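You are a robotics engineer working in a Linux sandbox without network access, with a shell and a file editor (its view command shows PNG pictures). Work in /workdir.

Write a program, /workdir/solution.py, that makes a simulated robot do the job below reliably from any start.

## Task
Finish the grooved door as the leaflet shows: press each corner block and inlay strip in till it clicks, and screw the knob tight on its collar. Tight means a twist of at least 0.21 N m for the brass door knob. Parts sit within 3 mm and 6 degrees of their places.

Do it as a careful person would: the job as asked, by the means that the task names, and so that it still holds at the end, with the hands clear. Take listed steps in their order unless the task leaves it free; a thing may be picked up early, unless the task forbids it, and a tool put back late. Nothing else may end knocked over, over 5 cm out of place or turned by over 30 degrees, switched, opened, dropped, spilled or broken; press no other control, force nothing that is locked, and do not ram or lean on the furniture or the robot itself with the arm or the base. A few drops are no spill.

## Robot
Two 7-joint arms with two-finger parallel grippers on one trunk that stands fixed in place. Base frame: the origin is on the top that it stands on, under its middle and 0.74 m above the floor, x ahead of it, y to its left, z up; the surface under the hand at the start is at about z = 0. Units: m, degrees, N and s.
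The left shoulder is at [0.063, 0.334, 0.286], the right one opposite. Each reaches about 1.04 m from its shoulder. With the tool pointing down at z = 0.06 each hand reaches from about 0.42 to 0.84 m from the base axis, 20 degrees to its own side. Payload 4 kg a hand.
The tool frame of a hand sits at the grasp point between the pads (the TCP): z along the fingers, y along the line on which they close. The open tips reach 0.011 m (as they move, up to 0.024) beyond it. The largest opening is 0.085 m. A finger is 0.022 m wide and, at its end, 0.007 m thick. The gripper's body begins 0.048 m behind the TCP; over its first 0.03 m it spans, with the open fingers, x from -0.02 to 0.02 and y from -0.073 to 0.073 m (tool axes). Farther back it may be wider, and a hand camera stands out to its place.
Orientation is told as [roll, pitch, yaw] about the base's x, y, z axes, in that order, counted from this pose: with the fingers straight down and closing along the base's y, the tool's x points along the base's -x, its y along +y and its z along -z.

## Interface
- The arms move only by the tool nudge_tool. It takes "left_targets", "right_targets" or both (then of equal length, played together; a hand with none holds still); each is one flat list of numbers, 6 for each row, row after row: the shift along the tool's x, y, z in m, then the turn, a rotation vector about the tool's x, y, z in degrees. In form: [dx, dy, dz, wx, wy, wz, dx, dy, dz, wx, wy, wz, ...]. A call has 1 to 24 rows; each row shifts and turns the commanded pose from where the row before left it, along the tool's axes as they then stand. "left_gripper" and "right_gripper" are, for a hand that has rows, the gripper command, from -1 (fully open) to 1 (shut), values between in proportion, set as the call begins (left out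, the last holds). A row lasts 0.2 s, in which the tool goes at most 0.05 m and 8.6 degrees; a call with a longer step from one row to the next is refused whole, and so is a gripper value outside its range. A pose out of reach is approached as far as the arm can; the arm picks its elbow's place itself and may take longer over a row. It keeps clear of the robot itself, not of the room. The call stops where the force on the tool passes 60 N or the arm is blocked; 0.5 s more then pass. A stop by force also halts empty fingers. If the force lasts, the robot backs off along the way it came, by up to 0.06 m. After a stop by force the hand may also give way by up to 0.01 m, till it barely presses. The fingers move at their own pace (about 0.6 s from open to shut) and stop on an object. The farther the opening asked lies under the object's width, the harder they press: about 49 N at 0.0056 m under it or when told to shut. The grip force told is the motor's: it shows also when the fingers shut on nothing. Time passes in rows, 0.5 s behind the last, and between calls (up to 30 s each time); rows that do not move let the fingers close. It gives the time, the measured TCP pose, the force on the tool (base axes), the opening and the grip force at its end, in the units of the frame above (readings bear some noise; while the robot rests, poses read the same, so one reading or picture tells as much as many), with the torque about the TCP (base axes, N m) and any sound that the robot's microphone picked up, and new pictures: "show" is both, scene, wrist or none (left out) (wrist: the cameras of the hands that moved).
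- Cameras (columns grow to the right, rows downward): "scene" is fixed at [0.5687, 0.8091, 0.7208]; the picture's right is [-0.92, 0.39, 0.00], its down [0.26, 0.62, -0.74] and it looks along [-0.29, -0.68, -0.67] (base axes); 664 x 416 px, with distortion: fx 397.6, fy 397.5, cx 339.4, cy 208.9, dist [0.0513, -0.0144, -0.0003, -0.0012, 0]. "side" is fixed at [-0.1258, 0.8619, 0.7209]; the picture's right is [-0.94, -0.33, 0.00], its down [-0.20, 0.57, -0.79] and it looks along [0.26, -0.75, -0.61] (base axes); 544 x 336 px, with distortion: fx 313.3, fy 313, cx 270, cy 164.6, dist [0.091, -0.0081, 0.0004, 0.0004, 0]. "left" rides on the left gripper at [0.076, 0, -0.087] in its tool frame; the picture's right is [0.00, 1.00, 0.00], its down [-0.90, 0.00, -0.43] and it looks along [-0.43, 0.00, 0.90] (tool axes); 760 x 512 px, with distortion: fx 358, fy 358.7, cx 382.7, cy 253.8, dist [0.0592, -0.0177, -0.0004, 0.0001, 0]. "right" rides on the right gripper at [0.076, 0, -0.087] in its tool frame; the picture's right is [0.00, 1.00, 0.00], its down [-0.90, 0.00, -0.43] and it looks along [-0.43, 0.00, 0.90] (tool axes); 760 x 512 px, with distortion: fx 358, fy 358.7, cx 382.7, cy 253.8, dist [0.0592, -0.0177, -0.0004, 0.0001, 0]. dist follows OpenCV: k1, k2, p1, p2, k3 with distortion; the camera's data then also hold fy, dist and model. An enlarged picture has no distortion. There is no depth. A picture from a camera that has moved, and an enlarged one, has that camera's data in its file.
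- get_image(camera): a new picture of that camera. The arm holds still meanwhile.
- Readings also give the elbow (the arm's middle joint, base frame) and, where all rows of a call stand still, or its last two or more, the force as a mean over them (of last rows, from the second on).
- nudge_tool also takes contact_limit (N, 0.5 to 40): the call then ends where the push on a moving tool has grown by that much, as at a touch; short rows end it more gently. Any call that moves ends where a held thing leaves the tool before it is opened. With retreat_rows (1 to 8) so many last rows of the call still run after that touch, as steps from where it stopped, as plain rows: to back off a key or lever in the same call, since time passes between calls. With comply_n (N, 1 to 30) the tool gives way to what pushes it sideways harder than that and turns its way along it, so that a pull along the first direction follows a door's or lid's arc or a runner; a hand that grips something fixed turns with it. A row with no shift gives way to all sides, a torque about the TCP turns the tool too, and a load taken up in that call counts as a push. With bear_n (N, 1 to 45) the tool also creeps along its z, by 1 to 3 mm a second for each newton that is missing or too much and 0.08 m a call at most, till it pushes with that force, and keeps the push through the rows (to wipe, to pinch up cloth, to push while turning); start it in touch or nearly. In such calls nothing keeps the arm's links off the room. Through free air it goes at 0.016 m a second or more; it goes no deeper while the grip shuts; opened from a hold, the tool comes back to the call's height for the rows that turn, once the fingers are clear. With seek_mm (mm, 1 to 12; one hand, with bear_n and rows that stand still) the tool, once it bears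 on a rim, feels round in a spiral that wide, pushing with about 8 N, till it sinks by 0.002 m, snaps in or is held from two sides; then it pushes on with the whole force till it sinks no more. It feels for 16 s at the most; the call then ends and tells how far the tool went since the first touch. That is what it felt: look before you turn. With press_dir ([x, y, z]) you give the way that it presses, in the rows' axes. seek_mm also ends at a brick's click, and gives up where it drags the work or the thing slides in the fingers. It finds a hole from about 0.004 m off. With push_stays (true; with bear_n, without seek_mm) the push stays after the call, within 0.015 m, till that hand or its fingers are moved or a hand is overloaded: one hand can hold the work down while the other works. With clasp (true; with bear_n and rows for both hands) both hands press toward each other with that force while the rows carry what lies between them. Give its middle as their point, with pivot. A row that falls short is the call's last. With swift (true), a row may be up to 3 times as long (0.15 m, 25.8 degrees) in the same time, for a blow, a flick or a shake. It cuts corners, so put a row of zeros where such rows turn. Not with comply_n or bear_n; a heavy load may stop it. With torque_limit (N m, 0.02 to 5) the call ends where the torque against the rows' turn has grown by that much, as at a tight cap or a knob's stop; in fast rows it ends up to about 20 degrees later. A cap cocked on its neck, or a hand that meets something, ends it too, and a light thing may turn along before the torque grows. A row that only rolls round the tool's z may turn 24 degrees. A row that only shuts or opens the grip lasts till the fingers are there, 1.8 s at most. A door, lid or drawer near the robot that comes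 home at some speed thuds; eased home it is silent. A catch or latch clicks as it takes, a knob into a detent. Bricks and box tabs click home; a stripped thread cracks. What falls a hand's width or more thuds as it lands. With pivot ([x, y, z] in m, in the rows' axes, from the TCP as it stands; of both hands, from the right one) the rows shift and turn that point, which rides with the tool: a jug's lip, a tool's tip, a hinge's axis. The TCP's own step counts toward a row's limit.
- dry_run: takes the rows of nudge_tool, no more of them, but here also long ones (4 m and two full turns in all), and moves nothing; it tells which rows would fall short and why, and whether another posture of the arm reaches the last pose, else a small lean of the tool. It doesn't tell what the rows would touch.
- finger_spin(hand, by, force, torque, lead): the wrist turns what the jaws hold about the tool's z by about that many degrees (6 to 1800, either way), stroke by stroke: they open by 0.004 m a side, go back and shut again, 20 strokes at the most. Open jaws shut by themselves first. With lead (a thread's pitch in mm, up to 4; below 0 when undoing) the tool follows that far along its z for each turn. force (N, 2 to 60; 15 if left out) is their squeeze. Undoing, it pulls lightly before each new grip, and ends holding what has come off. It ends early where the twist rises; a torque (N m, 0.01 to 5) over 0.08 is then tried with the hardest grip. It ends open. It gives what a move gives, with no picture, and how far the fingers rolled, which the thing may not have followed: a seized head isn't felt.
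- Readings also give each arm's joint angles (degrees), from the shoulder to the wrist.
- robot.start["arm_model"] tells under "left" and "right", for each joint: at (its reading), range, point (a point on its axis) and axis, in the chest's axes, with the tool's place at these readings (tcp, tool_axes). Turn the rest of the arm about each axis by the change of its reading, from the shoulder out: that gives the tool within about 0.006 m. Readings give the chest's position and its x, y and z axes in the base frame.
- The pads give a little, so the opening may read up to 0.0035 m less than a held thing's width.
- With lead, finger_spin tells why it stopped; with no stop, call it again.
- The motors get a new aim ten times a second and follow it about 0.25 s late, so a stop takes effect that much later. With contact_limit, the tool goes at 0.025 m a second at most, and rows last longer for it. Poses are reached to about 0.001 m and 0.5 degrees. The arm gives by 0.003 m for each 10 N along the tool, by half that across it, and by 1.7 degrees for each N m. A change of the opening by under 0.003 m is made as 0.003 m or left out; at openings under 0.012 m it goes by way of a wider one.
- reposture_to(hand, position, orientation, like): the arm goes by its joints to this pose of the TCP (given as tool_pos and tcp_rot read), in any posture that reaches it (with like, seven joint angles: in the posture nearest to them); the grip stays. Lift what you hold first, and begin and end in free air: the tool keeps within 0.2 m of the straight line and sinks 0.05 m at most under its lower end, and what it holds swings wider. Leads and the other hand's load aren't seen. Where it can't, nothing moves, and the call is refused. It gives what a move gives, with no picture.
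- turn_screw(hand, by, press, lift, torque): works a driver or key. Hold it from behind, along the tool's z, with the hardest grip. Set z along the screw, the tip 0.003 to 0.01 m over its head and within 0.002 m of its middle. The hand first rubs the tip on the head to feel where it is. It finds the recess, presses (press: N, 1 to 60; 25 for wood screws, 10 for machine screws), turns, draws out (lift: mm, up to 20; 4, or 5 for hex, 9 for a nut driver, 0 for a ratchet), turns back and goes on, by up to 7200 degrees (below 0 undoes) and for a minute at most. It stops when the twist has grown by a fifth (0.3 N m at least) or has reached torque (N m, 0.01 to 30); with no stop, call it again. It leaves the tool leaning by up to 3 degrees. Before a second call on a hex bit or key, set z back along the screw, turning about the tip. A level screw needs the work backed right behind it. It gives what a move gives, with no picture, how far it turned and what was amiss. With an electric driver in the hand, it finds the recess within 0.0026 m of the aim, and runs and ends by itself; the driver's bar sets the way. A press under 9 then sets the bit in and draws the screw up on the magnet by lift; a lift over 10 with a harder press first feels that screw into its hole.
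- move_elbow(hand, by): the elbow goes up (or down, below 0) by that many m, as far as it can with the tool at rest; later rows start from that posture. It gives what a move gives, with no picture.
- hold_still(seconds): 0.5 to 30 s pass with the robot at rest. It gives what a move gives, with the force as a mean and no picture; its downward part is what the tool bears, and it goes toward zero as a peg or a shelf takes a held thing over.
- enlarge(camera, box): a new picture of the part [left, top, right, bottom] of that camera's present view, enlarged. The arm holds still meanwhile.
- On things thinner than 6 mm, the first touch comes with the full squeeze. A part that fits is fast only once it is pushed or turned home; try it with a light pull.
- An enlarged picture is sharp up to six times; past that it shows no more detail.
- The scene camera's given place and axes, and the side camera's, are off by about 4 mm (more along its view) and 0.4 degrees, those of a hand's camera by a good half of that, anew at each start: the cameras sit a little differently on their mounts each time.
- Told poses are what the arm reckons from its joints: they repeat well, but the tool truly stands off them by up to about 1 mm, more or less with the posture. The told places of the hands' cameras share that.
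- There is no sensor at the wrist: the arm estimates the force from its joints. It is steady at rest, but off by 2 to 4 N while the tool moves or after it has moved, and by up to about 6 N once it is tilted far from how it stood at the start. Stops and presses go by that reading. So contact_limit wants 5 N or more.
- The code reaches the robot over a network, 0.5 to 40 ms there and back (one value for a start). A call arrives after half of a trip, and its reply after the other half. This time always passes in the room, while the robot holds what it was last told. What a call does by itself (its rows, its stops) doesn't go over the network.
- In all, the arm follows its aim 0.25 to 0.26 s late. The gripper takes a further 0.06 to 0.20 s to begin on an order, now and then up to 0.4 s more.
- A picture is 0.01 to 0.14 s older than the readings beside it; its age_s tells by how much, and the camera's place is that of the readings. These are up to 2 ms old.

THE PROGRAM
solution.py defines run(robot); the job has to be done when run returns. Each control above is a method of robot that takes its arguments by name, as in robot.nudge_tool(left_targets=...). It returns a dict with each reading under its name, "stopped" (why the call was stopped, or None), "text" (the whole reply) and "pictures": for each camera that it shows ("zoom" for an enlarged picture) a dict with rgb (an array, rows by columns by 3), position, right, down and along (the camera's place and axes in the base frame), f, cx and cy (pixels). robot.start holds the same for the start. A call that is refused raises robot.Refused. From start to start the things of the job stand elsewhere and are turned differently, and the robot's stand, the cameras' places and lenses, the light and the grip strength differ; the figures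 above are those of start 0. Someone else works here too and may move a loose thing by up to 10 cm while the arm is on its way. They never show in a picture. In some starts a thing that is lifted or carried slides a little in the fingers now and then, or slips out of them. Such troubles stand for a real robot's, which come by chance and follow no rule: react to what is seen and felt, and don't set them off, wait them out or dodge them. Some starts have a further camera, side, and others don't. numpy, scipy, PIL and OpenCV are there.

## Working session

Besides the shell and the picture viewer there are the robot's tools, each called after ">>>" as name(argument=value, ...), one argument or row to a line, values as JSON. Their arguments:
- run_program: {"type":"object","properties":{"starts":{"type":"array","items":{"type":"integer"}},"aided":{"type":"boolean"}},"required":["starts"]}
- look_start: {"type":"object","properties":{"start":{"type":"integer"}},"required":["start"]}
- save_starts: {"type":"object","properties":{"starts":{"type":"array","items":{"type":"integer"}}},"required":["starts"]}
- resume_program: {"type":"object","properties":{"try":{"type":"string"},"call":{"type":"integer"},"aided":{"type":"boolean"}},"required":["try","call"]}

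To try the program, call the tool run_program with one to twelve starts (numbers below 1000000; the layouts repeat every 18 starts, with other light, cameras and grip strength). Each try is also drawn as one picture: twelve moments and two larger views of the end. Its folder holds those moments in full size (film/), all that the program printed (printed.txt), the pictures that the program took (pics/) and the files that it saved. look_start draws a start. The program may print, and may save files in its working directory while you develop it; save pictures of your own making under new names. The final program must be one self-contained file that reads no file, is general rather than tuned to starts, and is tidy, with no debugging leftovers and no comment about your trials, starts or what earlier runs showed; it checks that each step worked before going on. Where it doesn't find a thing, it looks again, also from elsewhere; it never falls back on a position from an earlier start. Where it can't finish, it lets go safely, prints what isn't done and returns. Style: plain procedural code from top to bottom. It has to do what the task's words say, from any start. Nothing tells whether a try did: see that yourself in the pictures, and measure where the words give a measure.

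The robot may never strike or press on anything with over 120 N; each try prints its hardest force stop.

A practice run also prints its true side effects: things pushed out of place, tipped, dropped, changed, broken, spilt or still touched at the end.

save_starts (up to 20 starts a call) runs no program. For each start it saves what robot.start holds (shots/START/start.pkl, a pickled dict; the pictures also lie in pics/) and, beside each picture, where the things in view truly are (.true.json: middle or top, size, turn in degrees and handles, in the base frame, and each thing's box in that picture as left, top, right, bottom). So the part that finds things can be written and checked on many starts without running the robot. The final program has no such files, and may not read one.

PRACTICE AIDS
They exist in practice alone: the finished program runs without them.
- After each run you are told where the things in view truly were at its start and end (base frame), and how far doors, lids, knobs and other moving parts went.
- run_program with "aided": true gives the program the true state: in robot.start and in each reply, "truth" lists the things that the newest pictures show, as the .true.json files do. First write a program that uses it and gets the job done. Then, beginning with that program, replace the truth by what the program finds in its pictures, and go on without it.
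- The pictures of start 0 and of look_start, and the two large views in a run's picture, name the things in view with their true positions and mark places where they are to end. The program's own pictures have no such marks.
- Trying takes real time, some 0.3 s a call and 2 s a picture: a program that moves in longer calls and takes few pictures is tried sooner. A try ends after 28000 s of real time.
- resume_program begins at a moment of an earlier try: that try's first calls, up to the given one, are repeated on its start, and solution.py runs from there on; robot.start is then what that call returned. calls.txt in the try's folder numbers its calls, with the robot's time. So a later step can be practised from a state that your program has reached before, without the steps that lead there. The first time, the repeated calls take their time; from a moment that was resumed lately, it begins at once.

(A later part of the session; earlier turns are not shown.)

```bash
cd /workdir; mkdir -p dev; cat > dev/lay.py <<'E'
import json,glob,pickle
for s in range(18):
    d=pickle.load(open(f'shots/{s}/start.pkl','rb'))
    seen={}
    for f in glob.glob(f'shots/{s}/pics/*.true.json'):
        for t in json.load(open(f))['things']:
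            seen[(t['name'],tuple(t['centre']))]=t
    print('==',s,d['left_tool_pos'],d['left_tcp_rot'],d['right_tool_pos'],d['right_tcp_rot'],list(d['pictures']),d['pictures']['scene']['position'], d['chest position'])
    for k in sorted(seen):
        t=seen[k]
        print('  ',t['name'],t['centre'],t['size'],t['yaw'],t['tilt'],t['foot_top_z'], {a:b for a,b in t.items() if a not in('name','centre','size','yaw','tilt','foot_top_z','box')} or '')
E
python3 dev/lay.py
```

```text
== 0 [0.3749, -0.0348, 0.2679] [0.0, 0.0, 0.1] [0.3832, -0.4959, 0.3317] [0.0, 0.0, 0.0] ['scene', 'right', 'left', 'side'] [0.5687 0.8091 0.7208] [-0.0, -0.0001, 0.2861]
   brass door knob [0.305, -0.463, 0.015] [0.03, 0.03, 0.03] -176.0 0 [0.0, 0.03] 
   brass inlay strip [0.277, 0.485, 0.006] [0.15, 0.012, 0.016] -88.0 90 [0.0, 0.012] 
   corner block [0.125, -0.425, 0.008] [0.024, 0.024, 0.016] 88.0 0 [0.0, 0.016] 
   corner block [0.344, -0.225, 0.009] [0.024, 0.024, 0.016] -172.0 37 [-0.005, 0.022] 
   corner block [0.418, -0.14, 0.008] [0.024, 0.024, 0.016] -172.0 0 [0.0, 0.016] 
   corner block [0.422, -0.094, 0.008] [0.024, 0.024, 0.016] 166.0 0 [0.0, 0.016] 
   grooved laminate door [0.28, 0.0, 0.018] [0.38, 0.216, 0.036] -90.0 0 [0.0, 0.036] 
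   knob collar [0.092, -0.224, 0.004] [0.034, 0.034, 0.008] -107.0 0 [0.0, 0.008] 
   leaflet [0.573, 0.039, 0.133] [0.42, 0.193, 0.265] -90.0 0 [0.0, 0.265] 
   long inlay strip [0.28, 0.26, 0.014] [0.215, 0.012, 0.016] 0.0 0 [0.006, 0.022] 
   long inlay strip [0.32, 0.231, 0.006] [0.215, 0.012, 0.016] -180.0 90 [0.0, 0.012] 
   long strip board [0.28, 0.305, 0.006] [0.13, 0.23, 0.012] -90.0 0 [0.0, 0.012] 
   short inlay strip [0.263, -0.532, 0.006] [0.012, 0.111, 0.016] 60.0 90 [0.0, 0.012] 
   short inlay strip [0.389, -0.469, 0.006] [0.012, 0.111, 0.016] 32.0 90 [0.0, 0.012] 
   short strip board [0.307, -0.287, 0.006] [0.105, 0.255, 0.012] -93.0 0 [0.0, 0.012] 
== 1 [0.4441, 0.1192, 0.2591] [0.1, 0.1, 0.1] [0.4529, -0.2997, 0.254] [-0.1, -0.1, 0.1] ['scene', 'right', 'left', 'side'] [0.4199 1.0638 0.6587] [-0.0002, 0.0, 0.2858]
   brass door knob [0.479, -0.236, 0.015] [0.03, 0.03, 0.03] -157.0 0 [0.0, 0.03] 
   brass inlay strip [0.24, 0.605, 0.006] [0.15, 0.012, 0.016] -86.0 90 [0.0, 0.012] 
   corner block [0.339, -0.235, 0.008] [0.024, 0.024, 0.016] 140.0 0 [0.0, 0.016] 
   corner block [0.479, 0.039, 0.008] [0.024, 0.024, 0.016] 11.0 0 [0.0, 0.016] 
   corner block [0.57, -0.14, 0.008] [0.024, 0.024, 0.016] 12.0 0 [0.0, 0.016] 
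   corner block [0.647, -0.115, 0.008] [0.024, 0.024, 0.016] -179.0 0 [0.0, 0.016] 
   grooved laminate door [0.33, 0.15, 0.018] [0.38, 0.216, 0.036] -90.0 0 [0.0, 0.036] 
   knob collar [0.123, -0.221, 0.004] [0.034, 0.034, 0.008] -75.0 0 [0.0, 0.008] 
   leaflet [0.614, 0.15, 0.133] [0.42, 0.193, 0.265] -90.0 0 [0.0, 0.265] 
   long inlay strip [0.377, 0.438, 0.014] [0.215, 0.012, 0.016] 3.0 0 [0.006, 0.022] 
   long inlay strip [0.379, 0.393, 0.014] [0.215, 0.012, 0.016] 3.0 0 [0.006, 0.022] 
   long strip board [0.377, 0.438, 0.006] [0.13, 0.23, 0.012] -87.0 0 [0.0, 0.012] 
   short inlay strip [0.281, -0.102, 0.014] [0.012, 0.111, 0.016] -87.0 0 [0.006, 0.022] 
   short inlay strip [0.397, -0.297, 0.006] [0.012, 0.111, 0.016] 105.0 90 [0.0, 0.012] 
   short strip board [0.345, -0.131, 0.006] [0.105, 0.255, 0.012] -87.0 0 [0.0, 0.012] 
== 2 [0.4492, 0.097, 0.2446] [0.0, 0.0, 0.0] [0.4293, -0.333, 0.3128] [0.0, 0.0, 0.1] ['scene', 'right', 'left', 'side'] [0.2421 1.243  0.9126] [0.0002, 0.0002, 0.2859]
   brass door knob [0.284, -0.375, 0.015] [0.03, 0.03, 0.03] -144.0 0 [0.0, 0.03] 
   brass inlay strip [0.311, 0.59, 0.006] [0.15, 0.012, 0.016] -26.0 90 [0.0, 0.012] 
   corner block [0.212, -0.315, 0.008] [0.024, 0.024, 0.016] -56.0 0 [0.0, 0.016] 
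   corner block [0.313, -0.275, 0.008] [0.024, 0.024, 0.016] 55.0 0 [0.0, 0.016] 
   corner block [0.504, -0.271, 0.008] [0.024, 0.024, 0.016] 34.0 0 [0.0, 0.016] 
   corner block [0.596, -0.192, 0.008] [0.024, 0.024, 0.016] -8.0 0 [0.0, 0.016] 
   grooved laminate door [0.33, 0.15, 0.018] [0.38, 0.216, 0.036] -90.0 0 [0.0, 0.036] 
   knob collar [0.515, -0.217, 0.004] [0.034, 0.034, 0.008] -17.0 0 [0.0, 0.008] 
   leaflet [0.615, 0.052, 0.133] [0.42, 0.193, 0.265] -92.0 0 [0.0, 0.265] 
   long inlay strip [0.287, 0.437, 0.014] [0.215, 0.012, 0.016] 6.0 0 [0.006, 0.022] 
   long inlay strip [0.292, 0.392, 0.014] [0.215, 0.012, 0.016] 6.0 0 [0.006, 0.022] 
   long strip board [0.287, 0.437, 0.006] [0.13, 0.23, 0.012] -84.0 0 [0.0, 0.012] 
   short inlay strip [0.085, -0.184, 0.006] [0.012, 0.111, 0.016] 90.0 90 [0.0, 0.012] 
   short inlay strip [0.394, -0.314, 0.006] [0.012, 0.111, 0.016] 29.0 90 [0.0, 0.012] 
   short strip board [0.348, -0.142, 0.006] [0.105, 0.255, 0.012] -90.0 0 [0.0, 0.012] 
== 3 [0.5386, 0.0716, 0.2983] [0.0, 0.0, 0.0] [0.5285, -0.3866, 0.2613] [0.0, -0.1, 0.1] ['scene', 'right', 'left', 'side'] [-0.2506  0.6412  1.2321] [-0.0, -0.0001, 0.2858]
   brass door knob [0.506, -0.318, 0.015] [0.03, 0.03, 0.03] 22.0 0 [0.0, 0.03] 
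   brass inlay strip [0.32, 0.447, 0.006] [0.15, 0.012, 0.016] -38.0 90 [0.0, 0.012] 
   corner block [0.289, -0.418, 0.008] [0.024, 0.024, 0.016] -49.0 0 [0.0, 0.016] 
   corner block [0.345, -0.388, 0.008] [0.024, 0.024, 0.016] -42.0 0 [0.0, 0.016] 
   corner block [0.443, 0.037, 0.008] [0.024, 0.024, 0.016] 38.0 0 [0.0, 0.016] 
   corner block [0.467, -0.398, 0.008] [0.024, 0.024, 0.016] 4.0 0 [0.0, 0.016] 
   grooved laminate door [0.28, 0.0, 0.018] [0.38, 0.216, 0.036] -90.0 0 [0.0, 0.036] 
   knob collar [0.119, -0.21, 0.004] [0.034, 0.034, 0.008] -115.0 0 [0.0, 0.008] 
   leaflet [0.578, 0.046, 0.133] [0.42, 0.193, 0.265] -90.0 0 [0.0, 0.265] 
   long inlay strip [0.132, 0.215, 0.006] [0.215, 0.012, 0.016] 1.0 90 [0.0, 0.012] 
   long inlay strip [0.263, 0.299, 0.014] [0.215, 0.012, 0.016] 1.0 0 [0.006, 0.022] 
   short inlay strip [0.213, -0.493, 0.006] [0.012, 0.111, 0.016] 82.0 90 [0.0, 0.012] 
   short inlay strip [0.574, -0.229, 0.006] [0.012, 0.111, 0.016] 101.0 90 [0.0, 0.012] 
   short strip board [0.298, -0.292, 0.006] [0.105, 0.255, 0.012] -90.0 0 [0.0, 0.012] 
== 4 [0.3758, 0.0207, 0.2565] [-0.1, -0.1, 0.0] [0.4829, -0.399, 0.2446] [0.1, 0.0, 0.1] ['scene', 'right', 'left', 'side'] [-0.0924  0.0018  0.8086] [-0.0001, 0.0, 0.2858]
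   brass door knob [0.461, -0.413, 0.015] [0.03, 0.03, 0.03] 161.0 0 [0.0, 0.03] 
   brass inlay strip [0.292, 0.508, 0.006] [0.15, 0.012, 0.016] -164.0 90 [0.0, 0.012] 
   corner block [0.159, -0.289, 0.008] [0.024, 0.024, 0.016] -57.0 0 [0.0, 0.016] 
   corner block [0.165, -0.353, 0.008] [0.024, 0.024, 0.016] -85.0 0 [0.0, 0.016] 
   corner block [0.534, -0.294, 0.008] [0.024, 0.024, 0.016] 0.0 0 [0.0, 0.016] 
   corner block [0.617, -0.21, 0.009] [0.024, 0.024, 0.016] 32.0 37 [-0.005, 0.022] 
   grooved laminate door [0.33, 0.05, 0.018] [0.38, 0.216, 0.036] -90.0 0 [0.0, 0.036] 
   knob collar [0.63, -0.236, 0.004] [0.034, 0.034, 0.008] 33.0 0 [0.0, 0.008] 
   leaflet [0.59, 0.091, 0.133] [0.42, 0.193, 0.265] -97.0 0 [0.0, 0.265] 
   long inlay strip [0.298, 0.274, 0.006] [0.215, 0.012, 0.016] 180.0 90 [0.0, 0.012] 
   long inlay strip [0.33, 0.355, 0.014] [0.215, 0.012, 0.016] 0.0 0 [0.006, 0.022] 
   long strip board [0.33, 0.355, 0.006] [0.13, 0.23, 0.012] -90.0 0 [0.0, 0.012] 
   short inlay strip [0.291, -0.387, 0.006] [0.012, 0.111, 0.016] 61.0 90 [0.0, 0.012] 
   short inlay strip [0.366, -0.17, 0.008] [0.012, 0.111, 0.016] -90.0 180 [0.0, 0.016] 
   short strip board [0.348, -0.242, 0.006] [0.105, 0.255, 0.012] -90.0 0 [0.0, 0.012] 
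== 5 [0.43, 0.165, 0.338] [0.0, -0.2, 0.0] [0.4967, -0.349, 0.3288] [0.0, 0.0, 0.1] ['scene', 'right', 'left', 'side'] [0.5102 0.9603 0.7317] [0.0002, -0.0002, 0.2859]
   brass door knob [0.449, -0.341, 0.015] [0.03, 0.03, 0.03] 124.0 0 [0.0, 0.03] 
   brass inlay strip [0.303, 0.486, 0.014] [0.15, 0.012, 0.016] 4.0 0 [0.006, 0.022] 
   corner block [0.317, -0.232, 0.008] [0.024, 0.024, 0.016] -51.0 0 [0.0, 0.016] 
   corner block [0.388, -0.266, 0.008] [0.024, 0.024, 0.016] 41.0 0 [0.0, 0.016] 
   corner block [0.476, 0.027, 0.008] [0.024, 0.024, 0.016] -69.0 0 [0.0, 0.016] 
   corner block [0.488, -0.033, 0.008] [0.024, 0.024, 0.016] -82.0 0 [0.0, 0.016] 
   grooved laminate door [0.33, 0.15, 0.018] [0.38, 0.216, 0.036] -90.0 0 [0.0, 0.036] 
   knob collar [0.255, -0.317, 0.004] [0.034, 0.034, 0.008] -134.0 0 [0.0, 0.008] 
   leaflet [0.622, 0.154, 0.133] [0.42, 0.193, 0.265] -90.0 0 [0.0, 0.265] 
   long inlay strip [0.306, 0.441, 0.014] [0.215, 0.012, 0.016] 4.0 0 [0.006, 0.022] 
   long inlay strip [0.376, 0.604, 0.006] [0.215, 0.012, 0.016] -11.0 90 [0.0, 0.012] 
   long strip board [0.306, 0.441, 0.006] [0.13, 0.23, 0.012] -86.0 0 [0.0, 0.012] 
   short inlay strip [0.089, -0.157, 0.006] [0.012, 0.111, 0.016] 119.0 90 [0.0, 0.012] 
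   short inlay strip [0.103, -0.015, 0.006] [0.012, 0.111, 0.016] -15.0 90 [0.0, 0.012] 
   short strip board [0.348, -0.142, 0.006] [0.105, 0.255, 0.012] -90.0 0 [0.0, 0.012] 
== 6 [0.5154, 0.1733, 0.2419] [0.0, -0.1, 0.1] [0.4318, -0.1573, 0.2645] [0.0, -0.1, 0.0] ['scene', 'right', 'left', 'side'] [-0.2675  1.1458  0.9024] [0.0001, -0.0001, 0.2858]
   brass door knob [0.541, -0.148, 0.015] [0.03, 0.03, 0.03] 45.0 0 [0.0, 0.03] 
   brass inlay strip [0.471, 0.233, 0.006] [0.15, 0.012, 0.016] -95.0 90 [0.0, 0.012] 
   corner block [0.08, -0.217, 0.008] [0.024, 0.024, 0.016] -25.0 0 [0.0, 0.016] 
   corner block [0.108, -0.08, 0.008] [0.024, 0.024, 0.016] 145.0 0 [0.0, 0.016] 
   corner block [0.162, -0.005, 0.008] [0.024, 0.024, 0.016] 55.0 0 [0.0, 0.016] 
   corner block [0.598, -0.199, 0.008] [0.024, 0.024, 0.016] 121.0 0 [0.0, 0.016] 
   grooved laminate door [0.33, 0.15, 0.018] [0.38, 0.216, 0.036] -90.0 0 [0.0, 0.036] 
   knob collar [0.349, -0.24, 0.004] [0.034, 0.034, 0.008] 120.0 0 [0.0, 0.008] 
   leaflet [0.61, 0.172, 0.133] [0.42, 0.193, 0.265] -92.0 0 [0.0, 0.265] 
   long inlay strip [0.356, 0.397, 0.014] [0.215, 0.012, 0.016] 0.0 0 [0.006, 0.022] 
   long inlay strip [0.496, 0.544, 0.006] [0.215, 0.012, 0.016] 179.0 90 [0.0, 0.012] 
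   long strip board [0.356, 0.442, 0.006] [0.13, 0.23, 0.012] -90.0 0 [0.0, 0.012] 
   short inlay strip [0.182, -0.212, 0.006] [0.012, 0.111, 0.016] -163.0 90 [0.0, 0.012] 
   short inlay strip [0.285, -0.155, 0.014] [0.012, 0.111, 0.016] -90.0 0 [0.006, 0.022] 
   short strip board [0.348, -0.142, 0.006] [0.105, 0.255, 0.012] -90.0 0 [0.0, 0.012] 
== 7 [0.5433, -0.01, 0.3234] [0.0, 0.0, 0.0] [0.2097, -0.7819, 0.2802] [-0.1, 0.0, 0.1] ['scene', 'right', 'left', 'side'] [-0.2893 -0.6984  0.9425] [-0.0, 0.0002, 0.2859]
   brass door knob [0.039, -0.506, 0.015] [0.03, 0.03, 0.03] -124.0 0 [0.0, 0.03] 
   brass inlay strip [0.241, 0.086, 0.014] [0.15, 0.012, 0.016] 1.0 0 [0.006, 0.022] 
   corner block [0.073, -0.577, 0.008] [0.024, 0.024, 0.016] 151.0 0 [0.0, 0.016] 
   corner block [0.292, -0.651, 0.008] [0.024, 0.024, 0.016] 112.0 0 [0.0, 0.016] 
   corner block [0.358, -0.653, 0.008] [0.024, 0.024, 0.016] -115.0 0 [0.0, 0.016] 
   corner block [0.366, -0.711, 0.008] [0.024, 0.024, 0.016] 26.0 0 [0.0, 0.016] 
   knob collar [0.199, -0.642, 0.004] [0.034, 0.034, 0.008] 135.0 0 [0.0, 0.008] 
   leaflet [0.499, -0.253, 0.133] [0.42, 0.193, 0.265] -93.0 0 [0.0, 0.265] 
   long inlay strip [0.242, 0.041, 0.014] [0.215, 0.012, 0.016] 1.0 0 [0.006, 0.022] 
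   long inlay strip [0.294, 0.163, 0.006] [0.215, 0.012, 0.016] -9.0 90 [0.0, 0.012] 
   long strip board [0.242, 0.041, 0.006] [0.13, 0.23, 0.012] -89.0 0 [0.0, 0.012] 
   short inlay strip [0.031, -0.675, 0.006] [0.012, 0.111, 0.016] 98.0 90 [0.0, 0.012] 
   short inlay strip [0.034, -0.216, 0.006] [0.012, 0.111, 0.016] -16.0 90 [0.0, 0.012] 
   short strip board [0.248, -0.542, 0.006] [0.105, 0.255, 0.012] -90.0 0 [0.0, 0.012] 
== 8 [0.5423, -0.0407, 0.311] [0.0, -0.1, 0.1] [0.3466, -0.5225, 0.3487] [0.1, -0.1, 0.1] ['scene', 'right', 'left', 'side'] [-0.0631  0.4914  1.0034] [0.0001, 0.0001, 0.2859]
   brass door knob [0.173, -0.415, 0.015] [0.03, 0.03, 0.03] -82.0 0 [0.0, 0.03] 
   brass inlay strip [0.393, 0.472, 0.006] [0.15, 0.012, 0.016] 12.0 90 [0.0, 0.012] 
   corner block [0.151, -0.017, 0.008] [0.024, 0.024, 0.016] 157.0 0 [0.0, 0.016] 
   corner block [0.371, -0.415, 0.008] [0.024, 0.024, 0.016] -63.0 0 [0.0, 0.016] 
   corner block [0.47, -0.146, 0.008] [0.024, 0.024, 0.016] -12.0 0 [0.0, 0.016] 
   corner block [0.474, -0.336, 0.008] [0.024, 0.024, 0.016] -156.0 0 [0.0, 0.016] 
   grooved laminate door [0.33, 0.05, 0.018] [0.38, 0.216, 0.036] -90.0 0 [0.0, 0.036] 
   knob collar [0.135, -0.277, 0.004] [0.034, 0.034, 0.008] 5.0 0 [0.0, 0.008] 
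   leaflet [0.551, 0.104, 0.133] [0.42, 0.193, 0.265] -90.0 0 [0.0, 0.265] 
   long inlay strip [0.285, 0.276, 0.014] [0.215, 0.012, 0.016] 0.0 0 [0.006, 0.022] 
   long inlay strip [0.285, 0.321, 0.014] [0.215, 0.012, 0.016] 0.0 0 [0.006, 0.022] 
   short inlay strip [0.185, -0.25, 0.006] [0.012, 0.111, 0.016] 3.0 90 [0.0, 0.012] 
   short inlay strip [0.341, -0.353, 0.006] [0.012, 0.111, 0.016] -105.0 90 [0.0, 0.012] 
   short strip board [0.348, -0.242, 0.006] [0.105, 0.255, 0.012] -90.0 0 [0.0, 0.012] 
== 9 [0.4412, 0.1286, 0.2464] [0.0, 0.0, 0.0] [0.5007, -0.2123, 0.2922] [0.0, 0.0, 0.0] ['scene', 'right', 'left', 'side'] [-0.2567 -0.3367  0.9266] [-0.0, -0.0, 0.2858]
   brass door knob [0.374, -0.291, 0.015] [0.03, 0.03, 0.03] 170.0 0 [0.0, 0.03] 
   brass inlay strip [0.228, 0.611, 0.006] [0.15, 0.012, 0.016] -41.0 90 [0.0, 0.012] 
   corner block [0.147, -0.123, 0.008] [0.024, 0.024, 0.016] 52.0 0 [0.0, 0.016] 
   corner block [0.333, -0.239, 0.008] [0.024, 0.024, 0.016] 169.0 0 [0.0, 0.016] 
   corner block [0.465, -0.245, 0.008] [0.024, 0.024, 0.016] 40.0 0 [0.0, 0.016] 
   corner block [0.505, -0.156, 0.008] [0.024, 0.024, 0.016] -76.0 0 [0.0, 0.016] 
   grooved laminate door [0.33, 0.15, 0.018] [0.38, 0.216, 0.036] -90.0 0 [0.0, 0.036] 
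   knob collar [0.145, -0.038, 0.004] [0.034, 0.034, 0.008] -152.0 0 [0.0, 0.008] 
   leaflet [0.619, 0.14, 0.133] [0.42, 0.193, 0.265] -90.0 0 [0.0, 0.265] 
   long inlay strip [0.36, 0.444, 0.014] [0.215, 0.012, 0.016] 1.0 0 [0.006, 0.022] 
   long inlay strip [0.484, 0.14, 0.006] [0.215, 0.012, 0.016] -97.0 90 [0.0, 0.012] 
   long strip board [0.36, 0.444, 0.006] [0.13, 0.23, 0.012] -89.0 0 [0.0, 0.012] 
   short inlay strip [0.063, -0.201, 0.006] [0.012, 0.111, 0.016] -33.0 90 [0.0, 0.012] 
   short inlay strip [0.094, 0.068, 0.006] [0.012, 0.111, 0.016] -146.0 90 [0.0, 0.012] 
   short strip board [0.348, -0.142, 0.006] [0.105, 0.255, 0.012] -90.0 0 [0.0, 0.012] 
== 10 [0.4313, 0.1592, 0.3115] [0.0, 0.0, 0.0] [0.4359, -0.1456, 0.249] [0.0, 0.0, 0.1] ['scene', 'right', 'left', 'side'] [-0.1921 -0.2825  0.9689] [0.0001, 0.0001, 0.2858]
   brass door knob [0.377, -0.276, 0.015] [0.03, 0.03, 0.03] 79.0 0 [0.0, 0.03] 
   brass inlay strip [0.354, 0.617, 0.006] [0.15, 0.012, 0.016] 19.0 90 [0.0, 0.012] 
   corner block [0.061, -0.142, 0.008] [0.024, 0.024, 0.016] -45.0 0 [0.0, 0.016] 
   corner block [0.516, -0.265, 0.008] [0.024, 0.024, 0.016] 105.0 0 [0.0, 0.016] 
   corner block [0.565, -0.124, 0.008] [0.024, 0.024, 0.016] 101.0 0 [0.0, 0.016] 
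   corner block [0.65, -0.099, 0.008] [0.024, 0.024, 0.016] -66.0 0 [0.0, 0.016] 
   grooved laminate door [0.33, 0.15, 0.018] [0.38, 0.216, 0.036] -90.0 0 [0.0, 0.036] 
   knob collar [0.186, 0.02, 0.004] [0.034, 0.034, 0.008] 178.0 0 [0.0, 0.008] 
   leaflet [0.615, 0.157, 0.133] [0.42, 0.193, 0.265] -90.0 0 [0.0, 0.265] 
   long inlay strip [0.241, 0.429, 0.014] [0.215, 0.012, 0.016] -6.0 0 [0.006, 0.022] 
   long inlay strip [0.329, 0.375, 0.006] [0.215, 0.012, 0.016] 2.0 90 [0.0, 0.012] 
   short inlay strip [0.198, -0.295, 0.006] [0.012, 0.111, 0.016] 133.0 90 [0.0, 0.012] 
   short inlay strip [0.471, 0.013, 0.006] [0.012, 0.111, 0.016] 170.0 90 [0.0, 0.012] 
   short strip board [0.348, -0.142, 0.006] [0.105, 0.255, 0.012] -90.0 0 [0.0, 0.012] 
== 11 [0.3767, 0.0052, 0.2707] [0.0, -0.1, 0.2] [0.4159, -0.3505, 0.3054] [-0.1, -0.1, 0.2] ['scene', 'right', 'left', 'side'] [0.1084 0.9655 0.5382] [-0.0, 0.0001, 0.2856]
   brass door knob [0.527, -0.283, 0.015] [0.03, 0.03, 0.03] -179.0 0 [0.0, 0.03] 
   brass inlay strip [0.247, 0.529, 0.006] [0.15, 0.012, 0.016] 19.0 90 [0.0, 0.012] 
   corner block [0.283, -0.288, 0.008] [0.024, 0.024, 0.016] -124.0 0 [0.0, 0.016] 
   corner block [0.307, -0.119, 0.009] [0.024, 0.024, 0.016] 98.0 37 [-0.005, 0.022] 
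   corner block [0.464, -0.154, 0.008] [0.024, 0.024, 0.016] -163.0 0 [0.0, 0.016] 
   corner block [0.497, -0.094, 0.008] [0.024, 0.024, 0.016] -149.0 0 [0.0, 0.016] 
   grooved laminate door [0.28, 0.1, 0.018] [0.38, 0.216, 0.036] -90.0 0 [0.0, 0.036] 
   knob collar [0.448, -0.281, 0.004] [0.034, 0.034, 0.008] 103.0 0 [0.0, 0.008] 
   leaflet [0.556, 0.19, 0.133] [0.42, 0.193, 0.265] -95.0 0 [0.0, 0.265] 
   long inlay strip [0.256, 0.399, 0.014] [0.215, 0.012, 0.016] 8.0 0 [0.006, 0.022] 
   long inlay strip [0.262, 0.355, 0.014] [0.215, 0.012, 0.016] 8.0 0 [0.006, 0.022] 
   short inlay strip [0.026, -0.176, 0.006] [0.012, 0.111, 0.016] 140.0 90 [0.0, 0.012] 
   short inlay strip [0.28, -0.404, 0.006] [0.012, 0.111, 0.016] -102.0 90 [0.0, 0.012] 
   short strip board [0.298, -0.192, 0.006] [0.105, 0.255, 0.012] -90.0 0 [0.0, 0.012] 
== 12 [0.4413, 0.1289, 0.2708] [0.0, 0.0, 0.0] [0.3948, -0.2366, 0.3184] [-0.1, -0.1, 0.0] ['scene', 'right', 'left', 'side'] [0.5333 0.9549 0.7036] [0.0001, 0.0002, 0.2858]
   brass door knob [0.263, -0.217, 0.015] [0.03, 0.03, 0.03] -95.0 0 [0.0, 0.03] 
   brass inlay strip [0.261, 0.372, 0.006] [0.15, 0.012, 0.016] 6.0 90 [0.0, 0.012] 
   corner block [0.13, 0.101, 0.008] [0.024, 0.024, 0.016] 60.0 0 [0.0, 0.016] 
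   corner block [0.352, -0.377, 0.008] [0.024, 0.024, 0.016] 101.0 0 [0.0, 0.016] 
   corner block [0.498, -0.058, 0.01] [0.024, 0.024, 0.016] 151.0 30 [-0.005, 0.024] 
   corner block [0.592, -0.252, 0.008] [0.024, 0.024, 0.016] 25.0 0 [0.0, 0.016] 
   grooved laminate door [0.33, 0.15, 0.018] [0.38, 0.216, 0.036] -90.0 0 [0.0, 0.036] 
   knob collar [0.347, -0.272, 0.004] [0.034, 0.034, 0.008] -128.0 0 [0.0, 0.008] 
   leaflet [0.594, 0.259, 0.133] [0.42, 0.193, 0.265] -96.0 0 [0.0, 0.265] 
   long inlay strip [0.215, 0.579, 0.006] [0.215, 0.012, 0.016] -20.0 90 [0.0, 0.012] 
   long inlay strip [0.33, 0.41, 0.014] [0.215, 0.012, 0.016] 0.0 0 [0.006, 0.022] 
   long strip board [0.33, 0.455, 0.006] [0.13, 0.23, 0.012] -90.0 0 [0.0, 0.012] 
   short inlay strip [0.168, -0.223, 0.006] [0.012, 0.111, 0.016] -103.0 90 [0.0, 0.012] 
   short inlay strip [0.419, -0.263, 0.006] [0.012, 0.111, 0.016] -22.0 90 [0.0, 0.012] 
   short strip board [0.363, -0.114, 0.006] [0.105, 0.255, 0.012] -88.0 0 [0.0, 0.012] 
== 13 [0.4324, 0.1568, 0.2782] [0.0, 0.0, 0.0] [0.3862, -0.2497, 0.3232] [0.0, -0.1, 0.0] ['scene', 'right', 'left', 'side'] [-0.3568  0.7073  1.2652] [-0.0001, 0.0, 0.2859]
   brass door knob [0.38, -0.304, 0.015] [0.03, 0.03, 0.03] -126.0 0 [0.0, 0.03] 
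   brass inlay strip [0.373, 0.49, 0.014] [0.15, 0.012, 0.016] 5.0 0 [0.006, 0.022] 
   corner block [0.357, -0.073, 0.009] [0.024, 0.024, 0.016] -170.0 37 [-0.005, 0.022] 
   corner block [0.455, -0.115, 0.014] [0.024, 0.024, 0.016] -90.0 0 [0.006, 0.022] 
   corner block [0.478, -0.014, 0.008] [0.024, 0.024, 0.016] 34.0 0 [0.0, 0.016] 
   corner block [0.528, -0.164, 0.008] [0.024, 0.024, 0.016] -134.0 0 [0.0, 0.016] 
   grooved laminate door [0.33, 0.15, 0.018] [0.38, 0.216, 0.036] -90.0 0 [0.0, 0.036] 
   knob collar [0.111, -0.219, 0.004] [0.034, 0.034, 0.008] 39.0 0 [0.0, 0.008] 
   leaflet [0.614, 0.15, 0.133] [0.42, 0.193, 0.265] -90.0 0 [0.0, 0.265] 
   long inlay strip [0.185, 0.611, 0.006] [0.215, 0.012, 0.016] 165.0 90 [0.0, 0.012] 
   long inlay strip [0.381, 0.4, 0.014] [0.215, 0.012, 0.016] 5.0 0 [0.006, 0.022] 
   long strip board [0.377, 0.445, 0.006] [0.13, 0.23, 0.012] -85.0 0 [0.0, 0.012] 
   short inlay strip [0.298, -0.3, 0.006] [0.012, 0.111, 0.016] -135.0 90 [0.0, 0.012] 
   short inlay strip [0.469, -0.237, 0.006] [0.012, 0.111, 0.016] -86.0 90 [0.0, 0.012] 
   short strip board [0.348, -0.142, 0.006] [0.105, 0.255, 0.012] -90.0 0 [0.0, 0.012] 
== 14 [0.5427, 0.0235, 0.3244] [0.0, 0.0, 0.1] [0.4419, -0.3166, 0.2796] [0.0, -0.1, 0.1] ['scene', 'right', 'left', 'side'] [-0.1024  0.0111  0.8006] [-0.0, 0.0, 0.2858]
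   brass door knob [0.583, -0.288, 0.015] [0.03, 0.03, 0.03] -125.0 0 [0.0, 0.03] 
   brass inlay strip [0.309, 0.523, 0.006] [0.15, 0.012, 0.016] 79.0 90 [0.0, 0.012] 
   corner block [0.088, -0.036, 0.008] [0.024, 0.024, 0.016] -62.0 0 [0.0, 0.016] 
   corner block [0.116, 0.018, 0.008] [0.024, 0.024, 0.016] 100.0 0 [0.0, 0.016] 
   corner block [0.585, -0.349, 0.008] [0.024, 0.024, 0.016] -61.0 0 [0.0, 0.016] 
   corner block [0.61, -0.217, 0.008] [0.024, 0.024, 0.016] -116.0 0 [0.0, 0.016] 
   grooved laminate door [0.33, 0.05, 0.018] [0.38, 0.216, 0.036] -90.0 0 [0.0, 0.036] 
   knob collar [0.179, -0.316, 0.004] [0.034, 0.034, 0.008] -138.0 0 [0.0, 0.008] 
   leaflet [0.613, 0.057, 0.133] [0.42, 0.193, 0.265] -95.0 0 [0.0, 0.265] 
   long inlay strip [0.283, 0.274, 0.006] [0.215, 0.012, 0.016] -2.0 90 [0.0, 0.012] 
   long inlay strip [0.33, 0.355, 0.014] [0.215, 0.012, 0.016] 0.0 0 [0.006, 0.022] 
   short inlay strip [0.388, -0.454, 0.006] [0.012, 0.111, 0.016] 146.0 90 [0.0, 0.012] 
   short inlay strip [0.462, -0.072, 0.006] [0.012, 0.111, 0.016] -4.0 90 [0.0, 0.012] 
   short strip board [0.348, -0.242, 0.006] [0.105, 0.255, 0.012] -90.0 0 [0.0, 0.012] 
== 15 [0.4555, 0.0655, 0.279] [0.1, 0.0, 0.0] [0.3822, -0.2555, 0.3337] [0.0, 0.0, 0.0] ['scene', 'right', 'left', 'side'] [0.3474 0.0959 1.2259] [-0.0002, -0.0, 0.2857]
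   brass door knob [0.066, -0.115, 0.015] [0.03, 0.03, 0.03] -147.0 0 [0.0, 0.03] 
   brass inlay strip [0.349, 0.567, 0.006] [0.15, 0.012, 0.016] 105.0 90 [0.0, 0.012] 
   corner block [0.055, -0.213, 0.008] [0.024, 0.024, 0.016] 106.0 0 [0.0, 0.016] 
   corner block [0.193, -0.295, 0.008] [0.024, 0.024, 0.016] 133.0 0 [0.0, 0.016] 
   corner block [0.368, -0.359, 0.008] [0.024, 0.024, 0.016] -141.0 0 [0.0, 0.016] 
   corner block [0.501, -0.167, 0.008] [0.024, 0.024, 0.016] -135.0 0 [0.0, 0.016] 
   grooved laminate door [0.33, 0.1, 0.018] [0.38, 0.216, 0.036] -90.0 0 [0.0, 0.036] 
   knob collar [0.591, -0.173, 0.004] [0.034, 0.034, 0.008] 36.0 0 [0.0, 0.008] 
   leaflet [0.618, 0.142, 0.133] [0.42, 0.193, 0.265] -89.0 0 [0.0, 0.265] 
   long inlay strip [0.303, 0.39, 0.014] [0.215, 0.012, 0.016] -6.0 0 [0.006, 0.022] 
   long inlay strip [0.472, 0.229, 0.006] [0.215, 0.012, 0.016] -92.0 90 [0.0, 0.012] 
   short inlay strip [0.152, -0.012, 0.006] [0.012, 0.111, 0.016] -148.0 90 [0.0, 0.012] 
   short inlay strip [0.452, -0.369, 0.006] [0.012, 0.111, 0.016] -163.0 90 [0.0, 0.012] 
   short strip board [0.348, -0.192, 0.006] [0.105, 0.255, 0.012] -90.0 0 [0.0, 0.012] 
== 16 [0.4514, 0.0855, 0.2764] [0.0, 0.0, -0.1] [0.4845, -0.2465, 0.3104] [0.0, -0.1, 0.0] ['scene', 'right', 'left', 'side'] [-0.3173  1.219   0.8402] [-0.0001, -0.0001, 0.2858]
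   brass door knob [0.555, -0.261, 0.015] [0.03, 0.03, 0.03] 38.0 0 [0.0, 0.03] 
   brass inlay strip [0.276, 0.572, 0.006] [0.15, 0.012, 0.016] 176.0 90 [0.0, 0.012] 
   corner block [0.116, -0.239, 0.008] [0.024, 0.024, 0.016] 72.0 0 [0.0, 0.016] 
   corner block [0.182, -0.35, 0.008] [0.024, 0.024, 0.016] -46.0 0 [0.0, 0.016] 
   corner block [0.294, -0.299, 0.008] [0.024, 0.024, 0.016] -163.0 0 [0.0, 0.016] 
   corner block [0.436, 0.041, 0.008] [0.024, 0.024, 0.016] -79.0 0 [0.0, 0.016] 
   grooved laminate door [0.28, 0.1, 0.018] [0.38, 0.216, 0.036] -90.0 0 [0.0, 0.036] 
   knob collar [0.428, -0.021, 0.004] [0.034, 0.034, 0.008] 174.0 0 [0.0, 0.008] 
   leaflet [0.569, 0.084, 0.133] [0.42, 0.193, 0.265] -92.0 0 [0.0, 0.265] 
   long inlay strip [0.321, 0.349, 0.014] [0.215, 0.012, 0.016] -6.0 0 [0.006, 0.022] 
   long inlay strip [0.325, 0.393, 0.014] [0.215, 0.012, 0.016] -6.0 0 [0.006, 0.022] 
   long strip board [0.325, 0.393, 0.006] [0.13, 0.23, 0.012] -96.0 0 [0.0, 0.012] 
   short inlay strip [0.019, -0.221, 0.006] [0.012, 0.111, 0.016] 128.0 90 [0.0, 0.012] 
   short inlay strip [0.481, -0.205, 0.006] [0.012, 0.111, 0.016] 17.0 90 [0.0, 0.012] 
   short strip board [0.298, -0.192, 0.006] [0.105, 0.255, 0.012] -90.0 0 [0.0, 0.012] 
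== 17 [0.5426, 0.0354, 0.3281] [0.0, 0.0, 0.1] [0.4054, -0.3616, 0.3254] [0.0, 0.0, 0.1] ['scene', 'right', 'left', 'side'] [0.6134 1.2774 0.9243] [-0.0001, -0.0002, 0.2858]
   brass door knob [0.216, -0.246, 0.015] [0.03, 0.03, 0.03] 63.0 0 [0.0, 0.03] 
   brass inlay strip [0.223, 0.613, 0.006] [0.15, 0.012, 0.016] 123.0 90 [0.0, 0.012] 
   corner block [0.155, 0.071, 0.008] [0.024, 0.024, 0.016] -55.0 0 [0.0, 0.016] 
   corner block [0.201, -0.378, 0.008] [0.024, 0.024, 0.016] -123.0 0 [0.0, 0.016] 
   corner block [0.517, -0.193, 0.008] [0.024, 0.024, 0.016] 175.0 0 [0.0, 0.016] 
   corner block [0.539, -0.136, 0.008] [0.024, 0.024, 0.016] 3.0 0 [0.0, 0.016] 
   grooved laminate door [0.33, 0.15, 0.018] [0.38, 0.216, 0.036] -90.0 0 [0.0, 0.036] 
   knob collar [0.57, -0.258, 0.004] [0.034, 0.034, 0.008] 78.0 0 [0.0, 0.008] 
   leaflet [0.618, 0.119, 0.133] [0.42, 0.193, 0.265] -91.0 0 [0.0, 0.265] 
   long inlay strip [0.33, 0.455, 0.014] [0.215, 0.012, 0.016] 0.0 0 [0.006, 0.022] 
   long inlay strip [0.403, 0.377, 0.006] [0.215, 0.012, 0.016] -179.0 90 [0.0, 0.012] 
   short inlay strip [0.133, -0.079, 0.006] [0.012, 0.111, 0.016] 153.0 90 [0.0, 0.012] 
   short inlay strip [0.329, -0.361, 0.006] [0.012, 0.111, 0.016] -16.0 90 [0.0, 0.012] 
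   short strip board [0.348, -0.142, 0.006] [0.105, 0.255, 0.012] -90.0 0 [0.0, 0.012] 
```

```bash
cd /workdir; cat > dev/mont.py <<'E'
import sys,cv2,numpy as np
def mont(files,out,cols=2,scale=1.0):
    ims=[cv2.imread(f) if isinstance(f,str) else f for f in files]
    h=max(i.shape[0] for i in ims);w=max(i.shape[1] for i in ims)
    rows=(len(ims)+cols-1)//cols
    M=np.zeros((rows*h,cols*w,3),np.uint8)
    for k,i in enumerate(ims):
        M[k//cols*h:k//cols*h+i.shape[0],k%cols*w:k%cols*w+i.shape[1]]=i
    if scale!=1: M=cv2.resize(M,None,fx=scale,fy=scale,interpolation=cv2.INTER_AREA if scale<1 else cv2.INTER_CUBIC)
    cv2.imwrite(out,M)
if __name__=='__main__':
    mont(sys.argv[4:],sys.argv[1],int(sys.argv[2]),float(sys.argv[3]))
E
python3 dev/mont.py dev/m.png 2 1 shots/{1,4}/pics/000_{left,right}.png shots/{4,15}/pics/000_scene.png
```

```text
(no output)
```

View /workdir/dev/m.png

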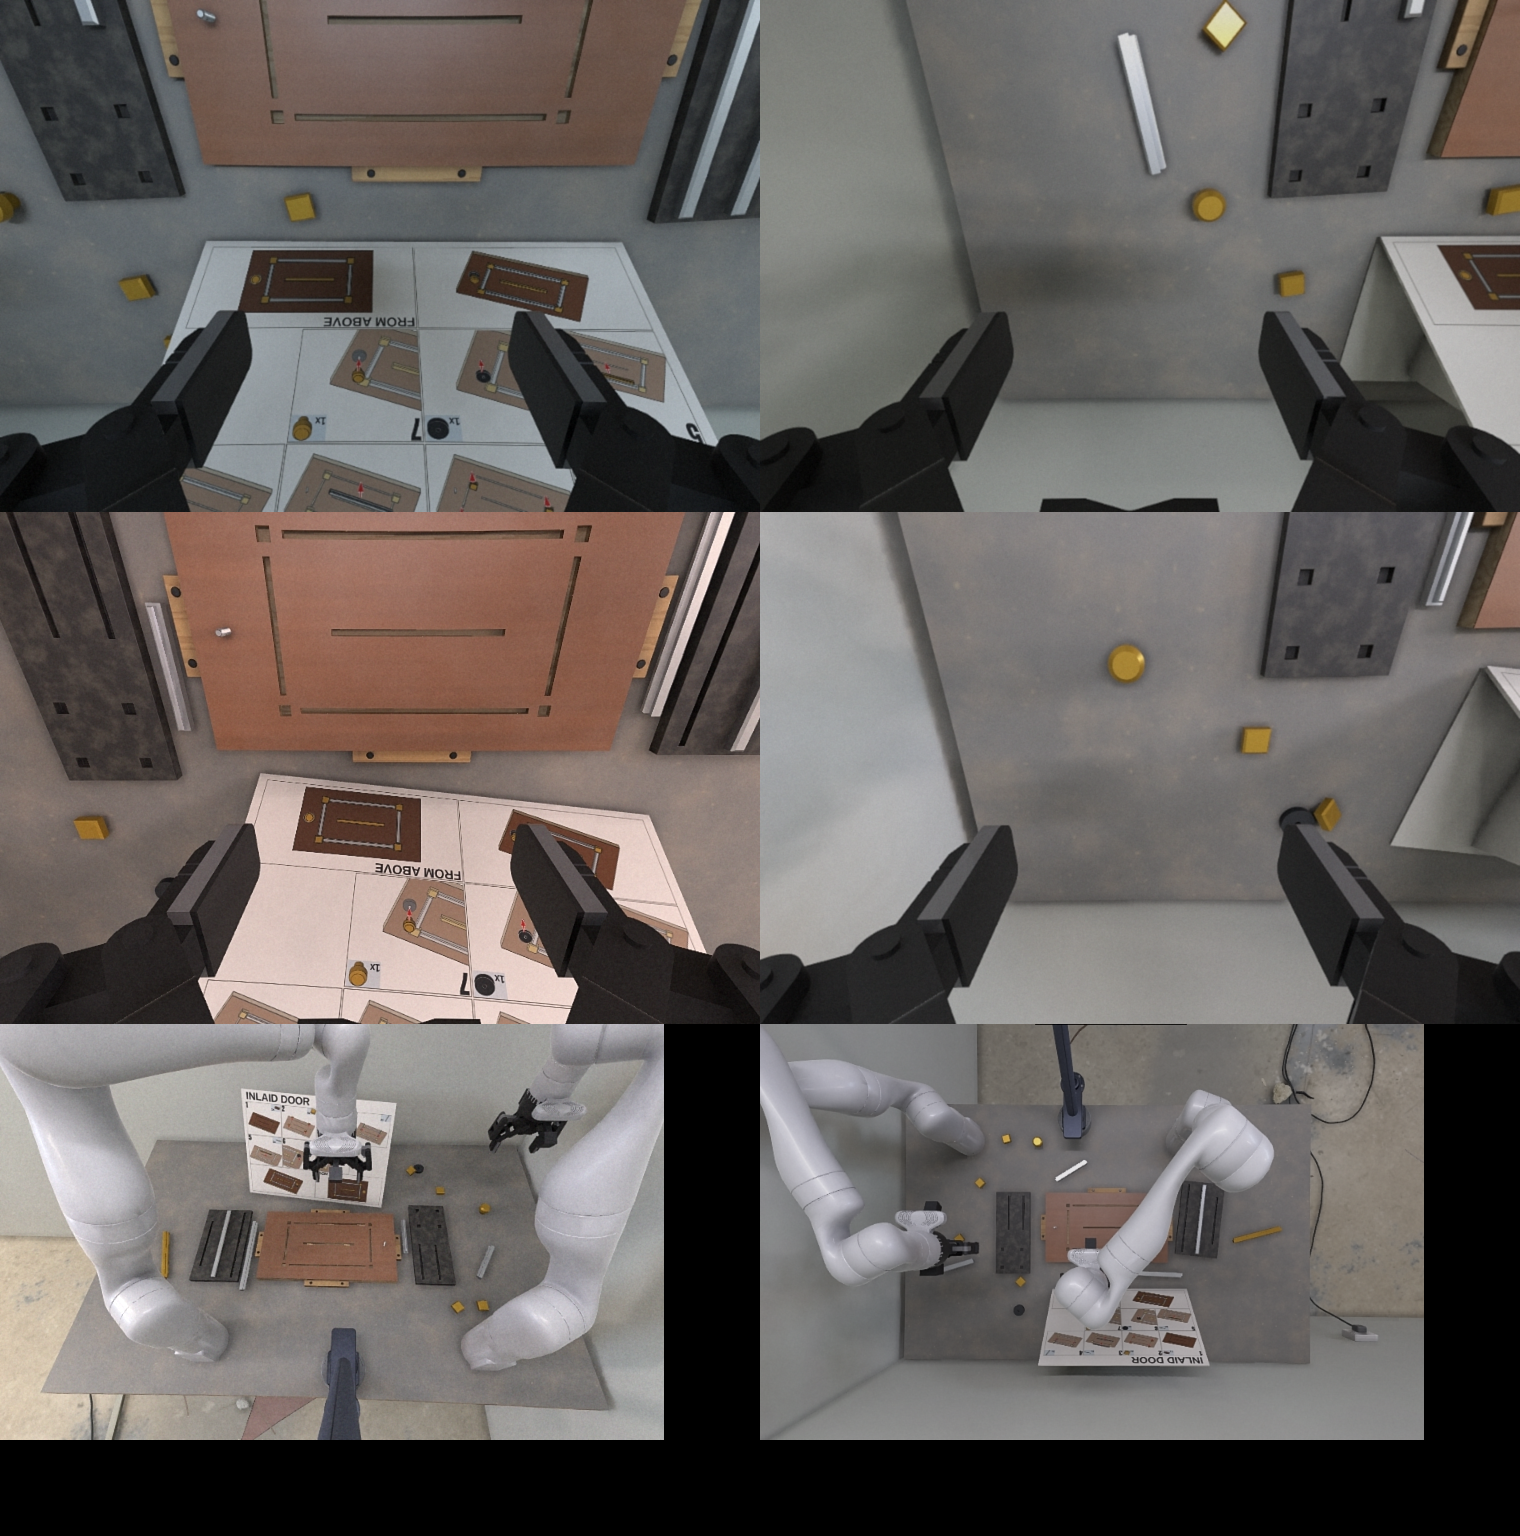

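```bash
cd /workdir; cat > dev/lib0.py <<'E'
import numpy as np, cv2, pickle, time
from scipy.spatial.transform import Rotation as Rot
R0=np.diag([-1.,1,-1])
def rpy(r,p,y): return Rot.from_euler('xyz',[r,p,y],degrees=True).as_matrix()@R0
def to_rpy(R): return Rot.from_matrix(R@R0).as_euler('xyz',degrees=True)
class S: pass
def pose(h): return np.array(S.r[h+'_tool_pos']),rpy(*S.r[h+'_tcp_rot'])
def rows(p0,Ra,p1,Rb,step=0.045,ang=8):
    rv=Rot.from_matrix(Ra.T@Rb).as_rotvec()
    n=int(max(1,np.ceil(np.linalg.norm(p1-p0)/step),np.ceil(np.degrees(np.linalg.norm(rv))/ang)))
    out=[];R=Ra
    for i in range(n):
        out.append(list(R.T@(p1-p0)/n)+list(np.degrees(rv)/n)); R=R@Rot.from_rotvec(rv/n).as_matrix()
    return out
def nudge(h,rs,grip=None,**k):
    a={h+'_targets':[float(x) for r in rs for x in r]}
    if grip is not None: a[h+'_gripper']=grip
    S.r=S.robot.nudge_tool(**a,**k); return S.r
def go(h,p,R,step=0.045,ang=8,**k):
    p0,Ra=pose(h); rs=rows(p0,Ra,np.array(p,float),R,step,ang)
    for i in range(0,len(rs),24):
        r=nudge(h,rs[i:i+24],**k)
        if r['stopped']: print('STOP',r['stopped']); break
    return S.r
def save(name,pic):
    cv2.imwrite(name+'.png',pic['rgb'][...,::-1]); pickle.dump(pic,open(name+'.pkl','wb'))
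def lookat(h,target,dist,yaw,pitch=25.5):
    R=rpy(0,pitch,yaw); al=R@np.array([-0.43,0,0.9]); al/=np.linalg.norm(al)
    c=np.array(target)-al*dist
    return go(h,c-R@np.array([0.076,0,-0.087]),R)
E
cat dev/lib0.py > solution.py; cat >> solution.py <<'E'
def run(robot):
    S.robot=robot; S.r=robot.start
    print(robot.start.keys()); print(robot.start.get('truth'))
    go('left',[0.38,0.04,0.30],rpy(0,-15,0)); print(S.r['text'])
    r=robot.get_image(camera='left'); print(r.keys(), r['text']); save('leaf',r['pictures']['left'])
    go('left',[0.34,0.04,0.27],rpy(0,-35,0)); print(S.r['text'])
    r=robot.get_image(camera='left'); save('leaf2',r['pictures']['left'])
    r=robot.enlarge(camera='left',box=[200,50,560,300]); print(r['text']); print({k:v for k,v in r['pictures']['zoom'].items() if k!='rgb'},r['pictures']['zoom']['rgb'].shape); save('leaf3',r['pictures']['zoom'])
    go('left',[0.34,0.04,0.27],rpy(0,0,0))
    def shot(h,name,t,d,yaw,pitch,w=60):
        lookat(h,t,d,yaw,pitch); print(name,S.r['text'])
        r=robot.enlarge(camera=h,box=[383-w,254-w*2//3,383+w,254+w*2//3]); save(name,r['pictures']['zoom'])
    shot('right','short',[0.389,-0.469+0.0,0.006],0.2,32,0,100)
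    go('right',[0.38,-0.46,0.2],rpy(0,0,0))
    shot('right','short_end',[0.389+0.029,-0.469-0.047,0.006],0.2,-58,-25,40)
    shot('right','knob',[0.305,-0.463,0.015],0.2,-90,-30,50)
    go('right',[0.38,-0.46,0.2],rpy(0,0,0))
    shot('right','block',[0.344,-0.225,0.009],0.2,0,0,50)
    shot('right','block2',[0.418,-0.14,0.008],0.2,0,-20,50)
    go('right',[0.3,-0.2,0.2],rpy(0,0,0))
    shot('right','stud',[0.28,-0.16,0.036],0.2,0,-20,50)
    shot('right','sock',[0.35,-0.12,0.036],0.2,0,10,50)
    go('right',[0.3,-0.2,0.2],rpy(0,0,0))
    shot('right','collar',[0.092,-0.224,0.004],0.2,0,25,50)
E
```

```text
(no output)
```

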